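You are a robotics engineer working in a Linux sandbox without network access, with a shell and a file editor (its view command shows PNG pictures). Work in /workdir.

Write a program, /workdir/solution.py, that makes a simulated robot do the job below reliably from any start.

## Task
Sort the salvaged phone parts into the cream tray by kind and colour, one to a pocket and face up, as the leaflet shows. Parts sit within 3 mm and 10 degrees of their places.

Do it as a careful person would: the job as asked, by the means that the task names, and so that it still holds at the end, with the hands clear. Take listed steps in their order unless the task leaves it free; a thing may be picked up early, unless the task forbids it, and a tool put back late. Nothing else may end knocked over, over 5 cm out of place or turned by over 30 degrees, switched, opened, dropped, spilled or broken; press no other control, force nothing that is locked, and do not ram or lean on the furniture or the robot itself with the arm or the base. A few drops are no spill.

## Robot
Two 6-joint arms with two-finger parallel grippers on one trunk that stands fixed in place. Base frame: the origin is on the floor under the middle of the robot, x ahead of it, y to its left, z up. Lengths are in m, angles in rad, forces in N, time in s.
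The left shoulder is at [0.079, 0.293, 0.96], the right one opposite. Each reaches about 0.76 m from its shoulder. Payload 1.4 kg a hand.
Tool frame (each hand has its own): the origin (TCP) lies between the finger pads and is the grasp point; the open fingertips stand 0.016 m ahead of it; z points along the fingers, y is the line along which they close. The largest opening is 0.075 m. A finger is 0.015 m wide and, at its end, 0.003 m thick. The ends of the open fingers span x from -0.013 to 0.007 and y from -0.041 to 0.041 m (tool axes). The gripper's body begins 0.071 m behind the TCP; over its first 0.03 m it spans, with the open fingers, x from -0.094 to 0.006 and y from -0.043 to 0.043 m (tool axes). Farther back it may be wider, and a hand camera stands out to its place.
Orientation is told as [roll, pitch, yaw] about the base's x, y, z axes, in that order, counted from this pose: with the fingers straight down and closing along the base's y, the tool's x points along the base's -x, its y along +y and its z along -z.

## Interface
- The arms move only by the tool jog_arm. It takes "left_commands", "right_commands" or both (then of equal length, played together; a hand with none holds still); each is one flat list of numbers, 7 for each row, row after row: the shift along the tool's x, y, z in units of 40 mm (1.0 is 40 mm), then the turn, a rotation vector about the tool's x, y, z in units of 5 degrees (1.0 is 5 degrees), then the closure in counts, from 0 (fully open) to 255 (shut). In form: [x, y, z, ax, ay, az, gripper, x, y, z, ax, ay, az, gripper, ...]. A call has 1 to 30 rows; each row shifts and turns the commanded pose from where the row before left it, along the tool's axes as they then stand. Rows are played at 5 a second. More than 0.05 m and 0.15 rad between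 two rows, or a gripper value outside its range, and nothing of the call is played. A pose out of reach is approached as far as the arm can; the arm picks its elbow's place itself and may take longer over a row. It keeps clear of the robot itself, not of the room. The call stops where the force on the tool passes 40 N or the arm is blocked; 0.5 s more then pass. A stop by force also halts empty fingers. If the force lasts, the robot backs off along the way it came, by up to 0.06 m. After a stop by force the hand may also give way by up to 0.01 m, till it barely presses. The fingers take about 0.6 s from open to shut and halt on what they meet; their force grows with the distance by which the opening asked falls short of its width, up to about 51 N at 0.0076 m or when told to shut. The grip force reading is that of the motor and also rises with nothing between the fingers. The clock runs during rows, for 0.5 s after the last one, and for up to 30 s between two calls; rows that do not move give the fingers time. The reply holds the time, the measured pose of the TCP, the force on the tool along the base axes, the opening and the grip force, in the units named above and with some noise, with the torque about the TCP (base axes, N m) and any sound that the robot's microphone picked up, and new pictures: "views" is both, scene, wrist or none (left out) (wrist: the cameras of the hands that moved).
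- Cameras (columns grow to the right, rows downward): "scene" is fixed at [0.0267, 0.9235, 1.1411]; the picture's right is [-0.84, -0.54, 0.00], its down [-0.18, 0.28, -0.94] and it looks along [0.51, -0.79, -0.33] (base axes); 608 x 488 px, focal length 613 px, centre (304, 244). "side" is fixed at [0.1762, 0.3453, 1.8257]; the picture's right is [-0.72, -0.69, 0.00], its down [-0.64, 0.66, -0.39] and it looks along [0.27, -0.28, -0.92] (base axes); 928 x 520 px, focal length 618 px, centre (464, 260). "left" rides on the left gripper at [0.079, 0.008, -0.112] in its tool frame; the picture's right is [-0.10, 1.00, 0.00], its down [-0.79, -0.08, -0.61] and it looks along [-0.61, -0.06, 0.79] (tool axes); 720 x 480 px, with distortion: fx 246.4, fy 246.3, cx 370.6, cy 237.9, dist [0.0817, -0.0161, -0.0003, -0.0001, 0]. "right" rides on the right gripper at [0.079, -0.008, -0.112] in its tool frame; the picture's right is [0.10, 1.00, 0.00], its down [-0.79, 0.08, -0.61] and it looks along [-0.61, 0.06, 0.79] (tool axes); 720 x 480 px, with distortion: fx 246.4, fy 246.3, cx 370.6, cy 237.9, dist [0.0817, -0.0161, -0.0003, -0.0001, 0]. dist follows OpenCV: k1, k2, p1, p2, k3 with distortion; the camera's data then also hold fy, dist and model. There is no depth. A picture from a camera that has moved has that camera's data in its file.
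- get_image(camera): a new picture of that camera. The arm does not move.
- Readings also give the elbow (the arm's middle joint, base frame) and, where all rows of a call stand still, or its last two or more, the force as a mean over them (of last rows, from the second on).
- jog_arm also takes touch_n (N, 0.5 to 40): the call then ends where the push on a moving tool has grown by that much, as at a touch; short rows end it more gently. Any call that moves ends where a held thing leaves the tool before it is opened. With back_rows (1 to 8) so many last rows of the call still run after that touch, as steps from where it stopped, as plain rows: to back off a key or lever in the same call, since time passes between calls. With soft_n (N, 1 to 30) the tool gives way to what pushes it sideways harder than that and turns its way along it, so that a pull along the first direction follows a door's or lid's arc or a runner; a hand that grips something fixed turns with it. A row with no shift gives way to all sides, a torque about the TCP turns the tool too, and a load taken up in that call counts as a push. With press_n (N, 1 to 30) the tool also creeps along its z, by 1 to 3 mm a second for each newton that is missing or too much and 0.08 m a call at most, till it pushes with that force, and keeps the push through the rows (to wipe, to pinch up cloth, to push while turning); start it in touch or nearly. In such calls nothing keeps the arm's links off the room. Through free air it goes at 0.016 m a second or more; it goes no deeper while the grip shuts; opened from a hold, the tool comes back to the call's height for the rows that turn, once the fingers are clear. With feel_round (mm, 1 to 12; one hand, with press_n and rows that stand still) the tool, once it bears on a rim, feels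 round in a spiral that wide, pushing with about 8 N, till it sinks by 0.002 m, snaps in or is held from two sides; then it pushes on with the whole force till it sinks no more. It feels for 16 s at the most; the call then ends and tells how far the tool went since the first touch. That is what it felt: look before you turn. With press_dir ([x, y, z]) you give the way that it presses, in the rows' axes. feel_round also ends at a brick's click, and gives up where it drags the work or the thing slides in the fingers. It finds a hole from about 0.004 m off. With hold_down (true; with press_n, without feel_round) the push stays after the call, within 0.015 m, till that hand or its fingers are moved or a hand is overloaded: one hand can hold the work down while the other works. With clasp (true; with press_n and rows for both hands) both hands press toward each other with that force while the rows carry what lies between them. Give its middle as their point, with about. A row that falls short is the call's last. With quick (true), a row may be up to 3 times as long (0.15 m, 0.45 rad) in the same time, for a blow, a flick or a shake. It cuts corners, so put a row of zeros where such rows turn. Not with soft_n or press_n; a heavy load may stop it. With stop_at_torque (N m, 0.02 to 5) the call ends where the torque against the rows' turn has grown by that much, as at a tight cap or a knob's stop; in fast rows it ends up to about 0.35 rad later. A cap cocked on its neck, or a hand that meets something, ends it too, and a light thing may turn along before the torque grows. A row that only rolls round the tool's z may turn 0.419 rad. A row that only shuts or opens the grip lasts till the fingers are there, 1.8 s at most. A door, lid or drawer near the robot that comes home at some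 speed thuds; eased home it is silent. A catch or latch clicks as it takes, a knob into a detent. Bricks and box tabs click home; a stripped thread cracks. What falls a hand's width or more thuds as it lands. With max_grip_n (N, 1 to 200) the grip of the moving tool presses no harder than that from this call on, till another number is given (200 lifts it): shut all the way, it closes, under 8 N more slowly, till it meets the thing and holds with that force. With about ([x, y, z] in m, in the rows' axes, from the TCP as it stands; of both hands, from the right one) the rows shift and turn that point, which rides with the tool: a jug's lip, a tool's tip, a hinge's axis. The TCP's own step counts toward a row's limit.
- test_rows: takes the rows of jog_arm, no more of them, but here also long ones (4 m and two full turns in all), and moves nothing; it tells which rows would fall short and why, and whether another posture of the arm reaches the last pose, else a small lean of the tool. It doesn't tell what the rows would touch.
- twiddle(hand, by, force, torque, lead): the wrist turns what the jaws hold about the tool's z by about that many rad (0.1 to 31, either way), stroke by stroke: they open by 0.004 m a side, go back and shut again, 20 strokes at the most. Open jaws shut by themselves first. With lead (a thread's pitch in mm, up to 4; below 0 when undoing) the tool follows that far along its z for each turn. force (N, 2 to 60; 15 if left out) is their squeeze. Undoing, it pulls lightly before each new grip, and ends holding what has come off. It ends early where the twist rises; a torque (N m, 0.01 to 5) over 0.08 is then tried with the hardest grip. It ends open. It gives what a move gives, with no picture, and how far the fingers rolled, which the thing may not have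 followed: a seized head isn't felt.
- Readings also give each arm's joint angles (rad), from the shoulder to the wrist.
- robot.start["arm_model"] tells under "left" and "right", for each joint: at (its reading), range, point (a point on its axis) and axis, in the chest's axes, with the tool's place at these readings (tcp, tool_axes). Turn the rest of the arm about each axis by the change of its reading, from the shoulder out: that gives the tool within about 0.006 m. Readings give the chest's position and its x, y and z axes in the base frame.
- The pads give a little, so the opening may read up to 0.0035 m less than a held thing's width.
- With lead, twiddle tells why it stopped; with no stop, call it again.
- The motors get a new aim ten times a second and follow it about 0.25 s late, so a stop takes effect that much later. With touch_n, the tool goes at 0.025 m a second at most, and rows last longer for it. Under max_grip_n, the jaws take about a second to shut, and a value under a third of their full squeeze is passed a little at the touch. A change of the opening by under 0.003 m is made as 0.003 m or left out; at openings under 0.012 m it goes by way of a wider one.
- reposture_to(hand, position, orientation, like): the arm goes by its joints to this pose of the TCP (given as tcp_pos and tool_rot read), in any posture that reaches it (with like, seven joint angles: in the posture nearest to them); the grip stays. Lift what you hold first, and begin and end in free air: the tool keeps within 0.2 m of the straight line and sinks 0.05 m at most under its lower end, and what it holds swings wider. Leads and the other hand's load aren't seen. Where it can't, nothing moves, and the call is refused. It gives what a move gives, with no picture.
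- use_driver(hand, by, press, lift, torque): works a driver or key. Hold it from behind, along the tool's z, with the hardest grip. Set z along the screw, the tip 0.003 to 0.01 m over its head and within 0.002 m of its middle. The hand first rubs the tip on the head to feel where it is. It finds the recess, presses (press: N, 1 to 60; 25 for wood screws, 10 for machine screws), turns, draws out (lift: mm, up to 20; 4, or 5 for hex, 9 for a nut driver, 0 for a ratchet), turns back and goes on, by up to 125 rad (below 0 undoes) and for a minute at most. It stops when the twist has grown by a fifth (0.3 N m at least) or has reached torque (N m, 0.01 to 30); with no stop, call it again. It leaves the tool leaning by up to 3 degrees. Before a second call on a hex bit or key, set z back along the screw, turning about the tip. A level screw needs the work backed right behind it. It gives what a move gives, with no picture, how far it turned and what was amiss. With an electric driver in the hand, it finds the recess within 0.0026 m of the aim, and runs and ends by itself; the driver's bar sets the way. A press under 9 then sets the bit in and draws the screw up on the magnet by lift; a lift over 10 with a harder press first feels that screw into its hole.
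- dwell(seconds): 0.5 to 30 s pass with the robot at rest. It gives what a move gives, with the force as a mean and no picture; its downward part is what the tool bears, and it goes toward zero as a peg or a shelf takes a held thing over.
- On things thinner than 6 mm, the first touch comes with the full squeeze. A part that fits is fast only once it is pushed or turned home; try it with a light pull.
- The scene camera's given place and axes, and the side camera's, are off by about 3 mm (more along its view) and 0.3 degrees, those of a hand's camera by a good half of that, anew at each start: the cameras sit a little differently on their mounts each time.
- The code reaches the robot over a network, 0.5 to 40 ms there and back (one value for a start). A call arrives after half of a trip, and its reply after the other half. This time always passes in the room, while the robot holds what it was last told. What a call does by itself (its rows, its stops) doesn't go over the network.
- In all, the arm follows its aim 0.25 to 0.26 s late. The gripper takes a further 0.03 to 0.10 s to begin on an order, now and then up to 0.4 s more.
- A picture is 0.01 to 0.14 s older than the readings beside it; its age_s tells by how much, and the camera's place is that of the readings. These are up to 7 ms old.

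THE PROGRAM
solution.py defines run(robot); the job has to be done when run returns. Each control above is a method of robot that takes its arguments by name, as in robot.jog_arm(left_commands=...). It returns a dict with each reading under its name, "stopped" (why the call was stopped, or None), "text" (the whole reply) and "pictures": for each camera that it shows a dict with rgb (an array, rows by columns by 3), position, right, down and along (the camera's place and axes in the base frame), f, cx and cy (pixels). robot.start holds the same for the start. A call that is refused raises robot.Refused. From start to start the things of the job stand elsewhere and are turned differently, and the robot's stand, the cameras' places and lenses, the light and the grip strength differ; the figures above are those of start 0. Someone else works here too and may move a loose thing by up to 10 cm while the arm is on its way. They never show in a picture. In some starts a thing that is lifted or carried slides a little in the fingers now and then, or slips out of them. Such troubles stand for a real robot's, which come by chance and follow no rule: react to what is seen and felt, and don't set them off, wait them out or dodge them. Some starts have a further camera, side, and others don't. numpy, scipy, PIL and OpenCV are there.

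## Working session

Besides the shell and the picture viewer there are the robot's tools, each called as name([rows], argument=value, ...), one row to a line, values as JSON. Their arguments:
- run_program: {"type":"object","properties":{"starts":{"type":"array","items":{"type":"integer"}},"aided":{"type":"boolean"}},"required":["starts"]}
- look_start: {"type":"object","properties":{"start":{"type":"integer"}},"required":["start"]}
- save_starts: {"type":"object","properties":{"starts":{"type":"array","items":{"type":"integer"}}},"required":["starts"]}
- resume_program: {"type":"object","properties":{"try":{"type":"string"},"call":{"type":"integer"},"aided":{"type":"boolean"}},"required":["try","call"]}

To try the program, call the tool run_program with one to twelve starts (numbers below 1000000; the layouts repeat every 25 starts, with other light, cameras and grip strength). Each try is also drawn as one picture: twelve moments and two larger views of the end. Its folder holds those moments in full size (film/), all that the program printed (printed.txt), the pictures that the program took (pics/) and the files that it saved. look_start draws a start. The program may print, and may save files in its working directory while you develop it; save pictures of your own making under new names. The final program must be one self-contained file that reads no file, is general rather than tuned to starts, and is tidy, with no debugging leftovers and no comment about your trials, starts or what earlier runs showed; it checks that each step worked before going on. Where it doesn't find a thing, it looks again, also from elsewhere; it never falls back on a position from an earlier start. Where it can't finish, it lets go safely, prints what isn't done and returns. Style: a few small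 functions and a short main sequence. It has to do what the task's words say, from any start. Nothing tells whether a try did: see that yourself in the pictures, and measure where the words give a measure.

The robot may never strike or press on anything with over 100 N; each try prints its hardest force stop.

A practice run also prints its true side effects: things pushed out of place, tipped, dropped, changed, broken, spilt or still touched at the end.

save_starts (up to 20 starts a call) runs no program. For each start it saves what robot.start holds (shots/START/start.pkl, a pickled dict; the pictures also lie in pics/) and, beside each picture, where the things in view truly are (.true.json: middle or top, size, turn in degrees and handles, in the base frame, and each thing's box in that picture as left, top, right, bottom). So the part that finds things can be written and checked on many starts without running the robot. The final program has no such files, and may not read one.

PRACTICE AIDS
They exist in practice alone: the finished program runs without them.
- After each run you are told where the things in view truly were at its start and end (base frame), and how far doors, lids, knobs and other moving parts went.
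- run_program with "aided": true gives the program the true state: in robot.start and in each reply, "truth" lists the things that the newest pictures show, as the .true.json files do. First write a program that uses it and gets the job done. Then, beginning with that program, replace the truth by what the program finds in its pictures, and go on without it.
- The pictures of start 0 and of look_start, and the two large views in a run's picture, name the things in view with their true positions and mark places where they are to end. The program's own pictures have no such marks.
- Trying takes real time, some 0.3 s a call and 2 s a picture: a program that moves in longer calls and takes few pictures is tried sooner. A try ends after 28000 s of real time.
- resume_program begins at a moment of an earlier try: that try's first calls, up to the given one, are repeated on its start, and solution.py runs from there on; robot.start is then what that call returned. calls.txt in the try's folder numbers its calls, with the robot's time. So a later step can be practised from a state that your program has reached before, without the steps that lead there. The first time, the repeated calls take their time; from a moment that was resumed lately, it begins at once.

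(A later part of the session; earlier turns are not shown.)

```bash
cd /workdir/dev; cat p1_geometry.py p2_vision.py
```

```text
"""Sorts the phone parts into the pockets of the tray.

Edge models of the parts and the tray are fitted to the pictures of the hand cameras. The tray's printed labels also
show where a hand truly is, which corrects the arm's readings. Each part is carried straight to its pocket, or by way
of a free place on the table where one grip won't do, and every step is checked in a new picture.
All places are told from the middle of the tray's floor, where it is first seen.
"""
from copy import copy
from dataclasses import dataclass, replace
from functools import cached_property
from itertools import islice, product

import cv2
import numpy as np
from scipy.optimize import linprog
from scipy.spatial.transform import Rotation

MM = 1e-3
norm, inv = np.linalg.norm, np.linalg.inv


# ---------------------------------------------------------------- geometry

def unit(v):
    return v / (norm(v, axis=-1, keepdims=True) + 1e-12)


def turn(v):
    return Rotation.from_rotvec(v).as_matrix()


def pose(p, R=np.eye(3)):
    T = np.eye(4)
    T[:3, :3], T[:3, 3] = R, p
    return T


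def framed(p, axes):
    """The pose at p with these x, y and z axes, made exactly square."""
    return pose(p, Rotation.from_matrix(np.array(axes).T).as_matrix())


def level(p, yaw=0.0):
    return pose(p, turn([0, 0, yaw]))


def heading(T):
    return np.arctan2(-T[0, 1], T[1, 1])


def flattened(T, z=0):
    return level([*T[:2, 3], z], heading(T))


def apply(T, P):
    return P @ T[:3, :3].T + T[:3, 3]


def moved(T, d):
    """T after a shift and a turn about its own origin. diff gives such a change between two poses."""
    return pose(T[:3, 3] + d[:3], turn(d[3:]) @ T[:3, :3])


def raised(T, dz):
    return pose([0, 0, dz]) @ T


def diff(A, B):
    return np.r_[(A - B)[:3, 3], Rotation.from_matrix(A[:3, :3] @ B[:3, :3].T).as_rotvec()]


def gap(A, B):
    return norm((A - B)[:2, 3])


def rect(x0, x1, y0, y1):
    return np.array([(x0, y0), (x1, y0), (x1, y1), (x0, y1)], float)


def disc(r, x=0, y=0, n=16):
    a = (np.arange(n) + 0.5) * 2 * np.pi / n
    return np.c_[x + r * np.cos(a), y + r * np.sin(a)]


def rounded(x, y, r):
    corners = disc(r, n=24)
    return corners + np.sign(corners) * [x - r, y - r]


def edges(poly, z, inside=(0, 0, 0), depth=0, style=0, step=2.0):
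    """Edge points of a polygon in mm: place, tangent, depth of the side below, style and the contrast of the inside."""
    rows = []
    for a, b, step in zip(poly, np.roll(poly, -1, 0), np.resize(step, len(poly))):
        n = max(1, int(norm(b - a) / step))
        tangent = (b - a) / norm(b - a)
        rows += [[*(a + (b - a) * (i + 0.5) / n) * MM, z * MM, *tangent, 0, depth * MM, style, *inside]
                 for i in range(n)]
    return np.array(rows)


def placed(T, E):
    """An edge model at the pose T."""
    return np.c_[apply(T, E[:, :3]), E[:, 3:6] @ T[:3, :3].T, E[:, 6:]]


def cells(P):
    """The index of points in a map of the whole table."""
    return tuple(np.clip(np.rint(P[..., :2] / MM).astype(int) + np.array(MAP) // 2, 0, np.array(MAP) - 1).T)


def paint(canvas, poly, T, value):
    """Fills a polygon (mm, in the frame T) on a map with a pixel for each mm and the origin at its middle."""
    xy = (poly @ T[:2, :2].T + T[:2, 3] / MM + np.array(canvas.shape) // 2)[:, ::-1]
    return cv2.fillPoly(canvas, [(xy * 16).round().astype(np.int32)], float(value), shift=4)


# ---------------------------------------------------------------- the things on the table (sizes in mm)

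@dataclass(eq=False)
class Kind:
    """A kind of part as it looks with one side up, and how to take it."""
    name: str
    size: tuple
    edges: np.ndarray
    mark: np.ndarray  # the edges of what is printed in its pocket
    face: float  # the height of the face that is looked for
    tinted: np.ndarray  # the shape on that face that stands out in a picture
    holes: tuple  # the holes in that shape
    spots: np.ndarray  # where its colour is read
    hues: dict = None  # log red / green and log blue / green
    symmetry: int = 1
    grip_at: tuple = (0, 0)  # where to take it by its ends, and by its sides
    flats: tuple = (7, 7)  # half the length of the faces there
    tips: tuple = (-2.5, 0.8)  # the best and the greatest height of the fingertips over its underside
    tumbled: bool = False
    steepest: float = 0.7  # the greatest lean of the hand at which its place between the fingers is seen well

    @property
    def tall(self):
        return self.size[2] > 5


LINE, FACING, DYED = 1, 2, 3  # styles of edge: a printed line, one seen only from its side, the end of a part's colour
DARK, LIGHT, GOLD = (-0.6, -0.6, -0.5), (0.6, 0.6, 0.5), (0.9, 0.4, -0.3)
LENS, ORANGE = (-0.3, 0.3, 1.1), (0.75, 0, -0.75)
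DYES = {'red': (0.91, 0.27, 0.32), 'yellow': (0.77, 0.59, 0.24), 'purple': (0.6, 0.39, 0.7)}

PLATE = np.array([(-11.5, -19.8), (-8.5, -22), (2, -22), (2, -12), (11.5, -12), (11.5, 3.7), (8, 3.7), (8, 15),
                  (3, 15), (3, 22), (-11.5, 22)])
SHIELD, PORT = rect(-10.6, -2.3, 13.8, 21.7), rect(-11.5, -4.1, -4.5, 4.5)
BOARD = Kind(
    'board', (23, 44, 3.2),
    np.vstack([edges(PLATE, 0.7, DARK, 0.7), edges(SHIELD, 2.9), edges(PORT, 3.1),
               edges(disc(2.2, -7.4, -9.5, 8), 2.2, GOLD), edges(rect(7.9, 9.5, -8.3, 2.3), 2.4, GOLD, step=2.5)]),
    mark=edges(rect(-5.72, 5.72, -10.95, 10.95), 0, DARK, step=3.7), face=1, tinted=PLATE, holes=(SHIELD, PORT),
    spots=np.array([*product((2, 4), range(-9, 14, 3)), *product((-6, -8), (7, 9, 11))]),
    hues={'blue': (-0.38, 0.3), 'green': (-0.5, -0.48), 'black': (0.02, -0.04)}, grip_at=(-3.5, -4), flats=(5, 7))

CARD, WINDOW, RECESS = rect(-7.3, 7.3, -18, 18), rect(-5.4, 5.4, -15.4, 1.2), rect(-5.4, 5.4, 3.3, 15.6)
HOLDER = Kind(
    'holder', (15, 36, 2),
    np.vstack([edges(CARD, 1.5, depth=1.5, style=DYED, step=[1.2, 2.5]),
               edges(WINDOW[::-1], 1.5, depth=1.5, style=DYED, step=[1.5, 2.5]),
               edges(rect(-4.5, 4.5, -15.4, -13), 1, DARK, step=[1.5, 2.5])[7:13]]),
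    mark=edges(rect(-3.8, 3.8, -8.95, 8.95), 0, DARK, step=3.5), face=1.5, tinted=CARD, holes=(WINDOW,),
    spots=np.array([*product((-6, 6), range(-16, 17, 4)), *product((-3, 0, 3), (-16.7, 3, 9, 16))]),
    hues={'red': (1.02, 0.1), 'yellow': (0.21, -0.72), 'purple': (0.34, 0.5)}, flats=(7, 18))

FRAME = rounded(16, 16, 8.2)
BEZEL = Kind(
    'bezel', (32, 32, 3),
    np.vstack([edges(FRAME, 2.3, depth=2.3), edges(disc(9.5, n=24), 3, DARK), edges(disc(3.7, n=10), 3, LENS)]),
    mark=edges(disc(7.44), 0, style=LINE), face=3, tinted=disc(9.5), holes=(), spots=disc(13.5),
    symmetry=4, steepest=0.6)

BASE, BODY, STRIPE = rect(-7, 7, -7, 7), rect(-2.6, 3.6, -6.5, 6.5), rect(2.5, 4.4, -6.9, 6.9)
MODULE = Kind(
    'module', (14, 14, 7.5),
    np.vstack([edges(rect(-6.9, 6.9, -6.9, 6.9), 6, depth=6), edges(rect(-6.4, 6.4, -6.4, 6.4), 6, LIGHT, style=FACING),
               edges(BASE, 0.8, -np.array(GOLD), style=FACING), edges(disc(4.7), 7.3, DARK),
               edges(disc(2.1, n=10), 7.3, LENS)]),
    mark=edges(disc(2.8), 0, style=LINE), face=7.2, tinted=disc(1.9), holes=(), spots=disc(6.2),
    symmetry=4, tips=(2.5, 4), steepest=0.5)

ON_ITS_SIDE = Kind(
    'module', (7.5, 14, 14),
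    np.vstack([edges(BODY, 13.5, depth=13, step=[1.5, 2]), edges(STRIPE, 13.8, ORANGE, step=1.5),
               [[*corner * MM, z * MM, 0, 0, 1, 0, 0, 0, 0, 0] for corner in BODY for z in (2.5, 5.5, 8.5, 11.5)]]),
    mark=None, face=13.7, tinted=rect(3, 4, -7, 7), holes=(), spots=disc(5) * [0, 1],
    grip_at=(-2, 0), flats=(3, 7), tips=(2, 6), tumbled=True)
MODULE_BACK = Kind(
    'module', (14, 14, 7.5), np.vstack([edges(BASE, 7.5), edges(BASE * 0.95, 7, DARK, 5.5, FACING)]),
    mark=None, face=7.5, tinted=BASE, holes=(), spots=disc(5), symmetry=4, tips=(2, 3.5), tumbled=True)
BOARD_BACK = replace(BOARD, edges=edges(PLATE[::-1] * [1, -1], 3.1, DARK, 0.7), face=3.1, tinted=PLATE * [1, -1],
                     holes=(), spots=BOARD.spots * [1, -1], grip_at=(-3.5, 4), tumbled=True)
BEZEL_BACK = replace(BEZEL, edges=edges(FRAME, 3, depth=2.3), tinted=FRAME, tumbled=True)
HOLDER_BACK = replace(HOLDER, tumbled=True)


@dataclass(eq=False)
class Part:
    """A part where it lies, or as a pocket is to hold it. T is the middle of its underside."""
    kind: Kind
    colour: str
    T: np.ndarray
    trust: float = 1
    perched: bool = False  # on a wall of its pocket, which a single picture may not show

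    def __str__(self):
        return f'{self.colour} {self.kind.name}' if self.kind.hues else self.kind.name

    @property
    def edges(self):
        E = self.kind.edges.copy()
        E[E[:, 7] == DYED, 8:] = DYES.get(self.colour, 0)
        return E

    @property
    def top(self):
        return apply(self.T, np.array([0, 0, self.kind.size[2] * MM]))[2]

    def outline(self, margin=0):
        x, y = np.array(self.kind.size[:2]) / 2 + margin
        return rounded(x, y, 2 + margin + 6 * (self.kind.name == 'bezel'))

    def layer(self, z, margin=0, step=0.7):
        """A grid of points over the part, z mm above its underside."""
        halves = np.array(self.kind.size[:2]) / 2 + margin
        x, y = (np.linspace(-half, half, int(2 * half / step) + 2) for half in halves)
        return np.stack(np.meshgrid(x, y, z), -1).reshape(-1, 3) * MM

    def touches(self, other, margin):
        a, b = (np.float32(part.outline(margin / 2) @ part.T[:2, :2].T + part.T[:2, 3] / MM) for part in (self, other))
        return cv2.intersectConvexConvex(a, b)[0] > 0

    def like(self, other):
        return self.kind.name == other.kind.name and self.colour == other.colour

    def fills(self, pocket):
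        """Whether this part lies in the pocket as it should: of its sort, face up, straight and down on the floor."""
        n = self.kind.symmetry
        twist = abs((heading(inv(pocket.T) @ self.T) * n + np.pi) % (2 * np.pi) - np.pi) / n
        face_up = self.T[2, 2] > 0.997 and not self.kind.tumbled and not self.perched
        in_place = twist < 0.16 and gap(self.T, pocket.T) < 0.0021 and self.T[2, 3] < 0.0014
        return self.like(pocket) and face_up and in_place

    def hides(self, other):
        """Whether other is only another sighting of this part, or of a piece of it."""
        if other.kind.tall:
            return gap(self.T, other.T) < 0.013 and (self.kind.tall or other.trust < self.trust / 2)
        near = gap(self.T, other.T) < (0.012 if other.trust > 0.7 * self.trust else 0.031)
        return near and (not self.kind.tall or other.kind is BEZEL)


POCKETS = [Part(kind, colour, pose([x * MM, y * MM, 0])) for kind, colour, x, y in (
    [(BOARD, c, x, y) for c, y in (('blue', 100.3), ('green', 0), ('black', -100.3)) for x in (86.9, 47.8)]
    + [(HOLDER, c, x, y) for c, x in (('red', -7.35), ('yellow', -42.45), ('purple', -77.55)) for y in (-65.2, -124.35)]
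    + [(BEZEL, 'black', x, y) for x in (-17.4, -68.55) for y in (43.1, -3.05)]
    + [(MODULE, 'black', x, y) for x in (-17.4, -68.55) for y in (135.5, 97.3)])]
TABLE, MAT_TOP, RIB_TOP, WALL = -7 * MM, -4 * MM, 3 * MM, 3 * MM
MAP = (641, 1201)
RIM, FLOOR = rounded(114.5, 173.5, 30), rounded(102, 160, 18)
TERRACES = [(RIM, 0.01)] + [(rounded(103 + 1.5 * k, 161 + 1.5 * k, 14 + 3 * k), 0.0027 * k) for k in (3, 2, 1, 0)]
DIVIDERS = [rect(18, 24.5, -165, 165), rect(-108, 20, 70, 76.5), rect(-108, 20, -35.5, -29)]
MAT, RIBS = rounded(160, 95, 12), [rect(-148, 156, y - 9, y + 9) for y in (-46, 46)]


# ---------------------------------------------------------------- pictures

def finger_edges(width):
    """The edges of the fingers that the hand's camera sees, in the tool's frame."""
    lines = MM * np.array([[(-11, 0.05, 9.3), (-26, 0.45, -7.5)], [(6.3, 3.9, 9), (6.3, 7.6, -11)],
                           [(6.3, 10.3, -19), (6.3, 19.6, -41)]])
    return np.array([[*(a + (b - a) * t), *(b - a) / norm(b - a), 0, 0, 0, 0, 0] for side in (1, -1)
                     for a, b in (lines + [0, width / 2, 0]) * [1, side, 1] for t in np.linspace(0, 1, 12)])


def gripper_hulls(width):
    """Convex sets of points that enclose the gripper, in the tool's frame."""
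    finger = np.array([(7, 0, 16), (7, 4, 16), (-8, 0, 15), (7, 9, -14), (-30, 0, -14)]) * MM
    root = np.array([(7, 0, -14), (7, 9, -14), (-30, 0, -14), (7, 26, -57), (7, 26, -75), (-60, 0, -45),
                     (-60, 0, -75), (7, 0, -75)]) * MM
    body = np.array(list(product((12, -94), (-50, 50), (-70, -150)))) * MM
    return [(h + [0, width / 2, 0]) * [1, s, 1] for h in (finger, root) for s in (1, -1)] + [body]


def sample(img, uv):
    uv = uv.astype(np.float32)
    return cv2.remap(img, uv[..., 0], uv[..., 1], cv2.INTER_CUBIC if img.dtype == np.float32 else cv2.INTER_NEAREST)


class View:
    """A hand camera's picture: its pose T, the tray's pose if T was taken from that, and what the hand leaves free."""

    def __init__(self, picture, mount=None, width=0, balance=1):
        self.lens, self.T = picture, framed(picture['position'], [picture[k] for k in ('right', 'down', 'along')])
        self.img = cv2.GaussianBlur(np.float32(picture['rgb'] * balance), (0, 0), 0.6)
        self.tray, self.free = None, np.ones(self.img.shape[:2], np.uint8)
        for hull in gripper_hulls(width) if mount is not None else []:
            cv2.fillConvexPoly(self.free, cv2.convexHull(self.pixels(hull, mount).round().astype(np.int32)), 0)
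        self.free = cv2.erode(self.free, np.ones((3, 3)), borderValue=0)

    def from_pose(self, T):
        """The same picture, as if taken from T."""
        view = copy(self)
        view.T = T
        return view

    def pixels(self, P, T=None):
        """Where points appear in the picture."""
        T = self.T if T is None else T
        q = (P - T[:3, 3]) @ T[:3, :3]
        x, y = np.moveaxis(q[..., :2] / np.maximum(q[..., 2:], 1e-2), -1, 0)
        k1, k2, p1, p2, _ = self.lens['dist']
        r2 = np.minimum(x * x + y * y, 3.6)
        d = 1 + k1 * r2 + k2 * r2 * r2
        x, y = x * d + 2 * p1 * x * y + p2 * (r2 + 2 * x * x), y * d + p1 * (r2 + 2 * y * y) + 2 * p2 * x * y
        return np.stack([self.lens['f'] * x + self.lens['cx'], self.lens['fy'] * y + self.lens['cy']], -1)

    def shows(self, E):
        """Which of these points are in sight."""
        return sample(self.free, self.pixels(E[None, :, :3]))[0] > 0

    def steepness(self, P):
        """The sine of the angle at which the camera looks down on points."""
        sight = self.T[:3, 3] - P
        return sight[..., 2] / norm(sight, axis=-1)

    def shows_well(self, part):
        return self.shows(placed(part.T, part.kind.edges)).mean() > 0.85 and self.steepness(part.T[:3, 3]) > 0.42

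    def from_above(self, middle, shape):
        """The picture as a map of the level plane through middle, a pixel to the mm, and where that map is of use."""
        xs, ys = ((np.arange(n) - n // 2) * MM for n in shape)
        P = middle + np.stack(np.broadcast_arrays(xs[:, None], ys, 0), -1)
        uv = self.pixels(P)
        return np.maximum(sample(self.img, uv), 0), sample(self.free, uv) * (norm(P - self.T[:3, 3], axis=2) < 0.3)

    @cached_property
    def chart(self):
        """A map of what lies ahead of the camera: its middle, the logarithms of its colours, and where it is of use."""
        middle = np.r_[self.T[:2, 3] + 0.1 * self.T[:2, 2], 0.003]
        img, valid = self.from_above(middle, (341, 421))
        return middle, np.moveaxis(np.log(img + 12), 2, 0), valid > 0

    def profiles(self, E, T, shifts):
        """Edge strength across each visible model edge, and how far a change of T shifts that edge."""
        P, t = E[:, :3].copy(), E[:, 3:6]
        sight = apply(inv(T), self.T[:3, 3]) - P
        facing = (sight * np.cross(t, [0, 0, 1])).sum(1) / norm(sight, axis=1)
        P[:, 2] -= (facing > 0) * E[:, 6]
        P = apply(T, P)
        uv = self.pixels(P)
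        D = np.stack([self.pixels(P + step) - uv for step in np.eye(3) * 1e-5], 2) * 1e5
        n = unit(np.einsum('ijk,ik->ij', D, t @ T[:3, :3].T)[:, ::-1] * [1, -1])
        g = np.einsum('ij,ijk->ik', n, D)
        across = np.arange(shifts[0] - 2, shifts[-1] + 2.1, 0.5)
        colours = sample(self.img, uv[:, None] + across[:, None] * n[:, None])
        step, outside = colours[:, 5:-3] - colours[:, 3:-5], unit(colours[:, :3].mean(1) + 1)
        dye = unit(E[:, 8:] - outside * (E[:, 8:] * outside).sum(1, keepdims=True))  # blind to shadows on the ground
        contrast = np.where(E[:, 7:8] == DYED, 2.2 * dye - 0.22 * outside, E[:, 8:])
        step = np.where(E[:, 8:].any(1)[:, None], np.einsum('ijk,ik->ij', step, contrast), norm(step, axis=2))
        line = (colours[:, 8:] + colours[:, :-8] - 2 * colours[:, 4:-4]).mean(2)
        seen = (sample(self.free, uv[None])[0] > 0) & ((E[:, 7] != FACING) | (facing > 0.2))
        return np.maximum(np.where(E[:, 7:8] == LINE, line, step), 0)[seen], np.c_[g, np.cross(P - T[:3, 3], g)][seen]


def search(S, J, shifts, sigma):
    """The change of pose, sampled within about sigma, that puts the most edges on strong ones."""
    S, best, dice = S / (S + 30), np.zeros(6), np.random.default_rng(0)
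    for spread in (1.3, 0.5, 0.25, 0.12):
        D = best + dice.normal(size=(800, 6)) * sigma * spread
        D[0] = best
        k = np.clip((D @ J.T - shifts[0]) * 2 + 0.5, 0, len(shifts) - 1).astype(int)
        best = D[(S[np.arange(len(S)), k].mean(1) - 0.002 * ((D / sigma) ** 2).sum(1)).argmax()]
    return best


def nearest_peaks(S, shifts):
    """For each edge profile, the shift to a strong peak near its middle, and a weight by its strength."""
    peaks = np.where((S[:, 1:-1] >= S[:, 2:]) & (S[:, 1:-1] > S[:, :-2]), S[:, 1:-1], 0)
    i, k = np.arange(len(S)), (peaks * np.exp(-(shifts[1:-1] / shifts[-1]) ** 2)).argmax(1)
    a, b, c = S[i, k], S[i, k + 1], S[i, k + 2]
    between = 0.25 * np.clip((a - c) / np.minimum(a - 2 * b + c, -1e-6), -1, 1)
    return shifts[k + 1] + between, np.clip((peaks[i, k] - 6) / 14, 0, 1)


def fit(E, prior, views, sigma, reaches=(8, 3, 2, 1.5)):
    """Moves an edge model onto the pictures. Gives its pose, the share of edges that agree, and the information."""
    T, sigma = prior, np.array(sigma)
    stiffness = np.diag(sigma ** -2)
    for reach in reaches:
        shifts = np.arange(-reach, reach + 0.1, 0.5)
        S, J = (np.vstack(a) for a in zip(*[view.profiles(E, T, shifts) for view in views]))
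        if len(S) < 8:
            return prior, 0, np.zeros((6, 6))
        if reach > 4:
            T = moved(T, search(S, J, shifts, sigma))
            continue
        e, weight = nearest_peaks(S, shifts)
        d = np.zeros(6)
        for scale in (0.6, 0.4, 0.3, 0.25):
            w = weight / (1 + ((e - J @ d) / (scale * reach)) ** 2) ** 2 / 0.5 ** 2
            H = J.T @ (w[:, None] * J)
            d = np.linalg.solve(H + stiffness, J.T @ (w * e) - stiffness @ diff(T, prior))
        T = moved(T, d)
    return T, (weight * np.exp(-((e - J @ d) / 0.7) ** 2)).sum() / max(len(S), 20), H


# ---------------------------------------------------------------- finding things

LYING, RESTING = [0.002, 0.002, 0.002, 0.05, 0.05, 0.12], [0.001, 0.001, 0.0008, 0.02, 0.02, 0.1]


def matches(feature, valid, poly, holes, yaws, least):
    """Poses on a map at which the feature is high in a shape and low around it, with their correlation, best first."""
    half, scores = int(norm(poly, axis=1).max() + 4), []
    feature, valid = (np.pad(m.astype(np.float32), half) for m in (feature, valid))
    for yaw in yaws:
        T = level([0, 0, 0], yaw)
        shape = paint(np.zeros((2 * half + 1,) * 2, np.float32), poly, T, 1)
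        window = cv2.dilate(shape, np.ones((7, 7)))
        for hole in holes:
            paint(shape, hole, T, 0)
        n = window.sum()
        shape = (shape - shape.sum() / n) * window
        both, mean, square = (cv2.matchTemplate(m, t / n, cv2.TM_CCORR)
                              for m, t in ((feature, shape), (feature, window), (feature ** 2, window)))
        scores.append(both / np.sqrt((square - mean ** 2 + 0.02) * (shape ** 2).sum() / n))
    best, which = np.max(scores, 0) * valid[half:-half, half:-half], np.argmax(scores, 0)
    peaks = np.argwhere((best == cv2.dilate(best, np.ones((13, 13)))) & (best > least))
    return [(level([*(p - np.array(best.shape) // 2) * MM, 0], yaws[which[*p]]), best[*p])
            for p in sorted(peaks, key=lambda p: -best[*p])]


def colour_of(kind, T, view):
    """The colour of such a part at T, or None if the picture shows something else. Bezels and modules are black."""
    def logs(spots):
        P = apply(T, np.c_[spots, [kind.face] * len(spots)] * MM)
        return np.log(np.maximum(sample(view.img, view.pixels(P)[None])[0], 0) + 12)

    def off(seen, hue):
        return norm(seen[:, ::2] - seen[:, 1:2] - hue, axis=1)

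    seen = logs(kind.spots)
    if kind.hues:
        votes = {colour: (np.minimum(off(seen, hue), off(seen, np.multiply(hue, 1.4))) < 0.14 + 0.3 * norm(hue)).mean()
                 for colour, hue in kind.hues.items()}
        return max(votes, key=votes.get) if max(votes.values()) > 0.2 else None
    if kind is BEZEL_BACK:
        even = np.vstack([logs(kind.spots * r) for r in (0.2, 0.55, 0.9)]).std(0).max() < 0.08
        right = even and off(seen, 0).mean() < 0.3
    elif kind is MODULE_BACK:
        right = (np.median(seen, 0) @ [[1, 0], [0, 1], [-1, -1]] > [1.06, 0.65]).all()
    elif kind is ON_ITS_SIDE:
        stripe = np.median(logs(kind.spots + [3.4, 0]) - seen, 0)
        right = off(seen, 0).mean() < 0.25 and (stripe @ [[1, 1], [0, 0], [0, -1]] > 0.35).all()
    else:
        lens, ring, body = (logs(kind.spots * r) for r in (0.14, 0.54, 0.95))
        plain = np.percentile(off(ring, 0), 75) < 0.25 and ((body - ring).mean(1) > 0.15).mean() > 0.7
        right = plain and (np.median(lens, 0) - np.percentile(ring, 30, 0)) @ [-0.5, -0.5, 1] > 0.08
    return 'black' if right else None


def shows_recess(view, holder):
    """Whether a picture shows a wall of the recess that tells a holder's face from its back."""
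    T, dips = fit(holder.edges, holder.T, [view], LYING)[0], []
    for a, b in zip(RECESS, np.roll(RECESS, -1, 0)):
        P = np.linspace(a, b, 14)[2:-2] + np.arange(-1.5, 4, 0.25)[:, None, None] * unit(b - a)[::-1] * [-1, 1]
        uv = view.pixels(apply(T, np.insert(P, 2, HOLDER.face, 2) * MM))
        across = np.log(sample(view.img, uv).mean(1).clip(0) + 8)
        dips.append((np.minimum(across[:8], across[14:]) - across[6:14]).max())
    return max(dips) > 0.12


def slid(T, eye, z):
    """The pose that the eye sees in the same direction at the height z."""
    return pose(eye + (T[:3, 3] - eye) * (z - eye[2]) / (T[2, 3] - eye[2]), T[:3, :3])


def resting(part, T, ground):
    """The pose in which a part at T comes to rest on the ground."""
    P = part.layer(0, -1.2, 2.5) @ T[:3, :3].T
    under = ground[cells(P + T[:3, 3])]
    *slope, z = linprog([0, 0, 1], -np.c_[P[:, :2], np.ones(len(P))], -under, bounds=(-0.8, 0.8)).x
    R = Rotation.align_vectors([[*-np.array(slope), 1]], [T[:3, 2]])[0].as_matrix()
    return pose([*T[:2, 3], z], R @ T[:3, :3])


def refit(part, T, like, view, sigma):
    """Fits a part from the height and tilt of the pose like, with its face where the picture shows that of T."""
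    face = np.array([0, 0, part.kind.face * MM])
    T = slid(pose(apply(T, face), like[:3, :3]), view.T[:3, 3], apply(like, face)[2]) @ pose(-face)
    return fit(part.edges, T, [view], sigma, (5, 3, 2, 1.5))[:2]


def aslant(part, T, view, ground):
    """The best fit for a part that may lie on something unknown.

    A module is too small to show its distance: tipped, it is taken to touch the ground.
    """
    tilts = [(0, 0), *disc(0.35, n=6), *disc(0.7, n=10)]
    likes = [T] + [pose([0, 0, z], turn([*tilt, 0]) @ turn([0, 0, heading(T) + yaw]))
                   for z, tilt, yaw in product((-0.002, 0.004), tilts, (0, 0.8) if part.kind is MODULE else (0,))]
    best = max((refit(part, T, like, view, [0.002] * 3 + [0.1, 0.1, 0.25]) for like in likes), key=lambda f: f[1])[0]
    fits = [refit(part, best, raised(best, dz), view, LYING) for dz in (-0.003, 0, 0.003)]
    best, share = max(fits, key=lambda f: f[1])
    if part.kind is MODULE and best[2, 2] < 0.94:
        underside = apply(best, part.layer(0))
        best = refit(part, best, raised(best, ground[cells(underside)].min() - underside[:, 2].min()), view, RESTING)[0]
    same = [best @ level([0, 0, 0], yaw) for yaw in np.radians(range(0, 360, 360 // part.kind.symmetry))]
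    return max(same, key=lambda S: S[:3, 0] @ T[:3, 0]), share


def locate(part, view, ground, spread, enough):
    """A part's pose near part.T and the share of its edges that agree: on the ground, if enough agree with that."""
    reaches = max(5, spread * 3000), 5, 3, 2, 1.5
    T = fit(part.edges, part.T, [view], [spread, spread, 0.001, 0.02, 0.02, 0.1], reaches)[0]
    shifts = [(0, 0), *disc(0.003, n=6), *disc(0.007, n=8)]
    rests = [resting(part, moved(T, [*shift, 0, 0, 0, 0]), ground) for shift in shifts]
    distinct = {tuple(np.rint(rest[2] * [12, 12, 0, 700])): rest for rest in rests}.values()
    firsts = [refit(part, T, rest, view, RESTING)[0] for rest in distinct]
    fits = [refit(part, S, resting(part, S, ground), view, RESTING) for S in firsts]
    best = max(fits, key=lambda f: f[1] + 0.06 * (f[0][2, 2] > 0.999))
    free = aslant(part, T, view, ground) if best[1] < enough else best
    return free if free[1] > max(best[1] + 0.12, 0.56) else best


def patches(view, ground, kind, feature, least):
    """The poses on the ground at which a feature of the view's chart has a part's shape, with how well it matches."""
    middle, _, valid = view.chart
    yaws = np.radians([0] if kind in (BEZEL, MODULE) else np.arange(0, 360 / kind.symmetry, 12))
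    feature = np.where(valid, feature - np.median(feature[valid]), 0)
    for T, score in matches(feature, valid, kind.tinted, kind.holes, yaws, least)[:30]:
        T = pose(middle) @ T
        for _ in range(2):
            T = slid(T, view.T[:3, 3], ground[cells(T[:3, 3])] + kind.face * MM)
        if view.shows_well(Part(kind, None, T := raised(T, -kind.face * MM))):
            yield T, score


def best_turn(part, view, turns, sigma, reaches):
    """The best fit of a part, tried at each of these turns in degrees."""
    starts = [part.T @ level([0, 0, 0], yaw) for yaw in np.radians(turns)]
    return max((fit(part.edges, T, [view], sigma, (*reaches, 5, 3, 2, 1.5))[:2] for T in starts), key=lambda f: f[1])


def find_parts(view, ground, lost):
    """The parts that a picture seems to show, with how well each matched. Kinds named as lost may also lie tumbled."""
    (red, green, blue), found = view.chart[1], []
    ungreen = 2 * red - 5.2 * green + 2.8 * blue
    features = [
        (BOARD, -blue, 0.38), (BOARD, ungreen, 0.38), (BOARD_BACK, -blue, 0.5), (BOARD_BACK, ungreen, 0.5),
        (HOLDER, red - np.minimum(green, blue), 0.35), (BEZEL, -green, 0.38),
        (BEZEL_BACK, -2 * green, 0.5), (BEZEL_BACK, 4 * (blue - red), 0.5), (BEZEL_BACK, red - blue, 0.5),
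        (MODULE, 3 * blue - 1.5 * (red + green), 0.29), (ON_ITS_SIDE, 2 * red - 1.2 * blue, 0.3),
        (MODULE_BACK, red - blue, 0.5)]
    for kind, feature, least in features:
        for T, score in patches(view, ground, kind, feature, least) if kind.name in lost or not kind.tumbled else ():
            if colour := colour_of(kind, T, view):
                turns = (0, 22, 45, 68) if kind in (BEZEL, MODULE) else (0, 180)
                T, share = best_turn(Part(kind, colour, T), view, turns, LYING, ())
                found += [(Part(kind, colour, T, share * score), score)] if share > 0.27 else []
    return sorted(found, key=lambda f: -f[0].trust)


def find_strays(view, ground, sort, known):
    """Like find_parts, for a lost flat part: it is tried on the dark patches that the known outlines don't cover."""
    middle, logs, valid = view.chart
    darkness, found = -logs.min(0), []
    for outline, T in known:
        paint(darkness, outline, pose(-middle) @ slid(T, view.T[:3, 3], middle[2]), np.median(darkness[valid]))
    for kind in (BOARD, BOARD_BACK) if sort.kind is BOARD else (sort.kind,):
        for T, score in islice(patches(view, ground, kind, darkness, 0.4), 2):
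            part = Part(kind, sort.colour, T, score)
            turns = (0, 22, 45, 68) if kind is BEZEL else (-20, 0, 20, 160, 180, 200)
            part.T, share = best_turn(part, view, turns, np.multiply(LYING, 1.5), (10,))
            found += [(part, score)] if share > 0.22 else []
    return found


def find_mat(views):
    """The pose of the blue mat in these pictures, or None."""
    total, count = np.zeros(MAP), np.zeros(MAP)
    for view in views:
        img, valid = view.from_above([0, 0, MAT_TOP], MAP)
        total, count = total + valid * np.log((img[..., 2] + 12) / (img[..., 0] + 12)), count + valid
    if not count.any():
        return None
    blueness = total / np.maximum(count, 1)
    blue = (blueness > np.percentile(blueness[count > 0], 35) + 0.3) & (count > 0)
    blue = cv2.morphologyEx(blue.T.astype(np.uint8), cv2.MORPH_OPEN, np.ones((9, 9)))
    for outline in cv2.findContours(blue, cv2.RETR_EXTERNAL, cv2.CHAIN_APPROX_SIMPLE)[0]:
        a, b, c, _ = sorted((cv2.boxPoints(cv2.minAreaRect(outline)) - np.array(MAP) // 2) * MM, key=lambda p: p[0])
        if abs(norm(a - b) - 0.19) < 0.012 and norm(c - a) > 0.22:
            yaw = np.arctan((a - b)[0] / (b - a)[1])
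            return level([*(a + b) / 2, 0], yaw) @ pose([0.16, 0, 0])
```

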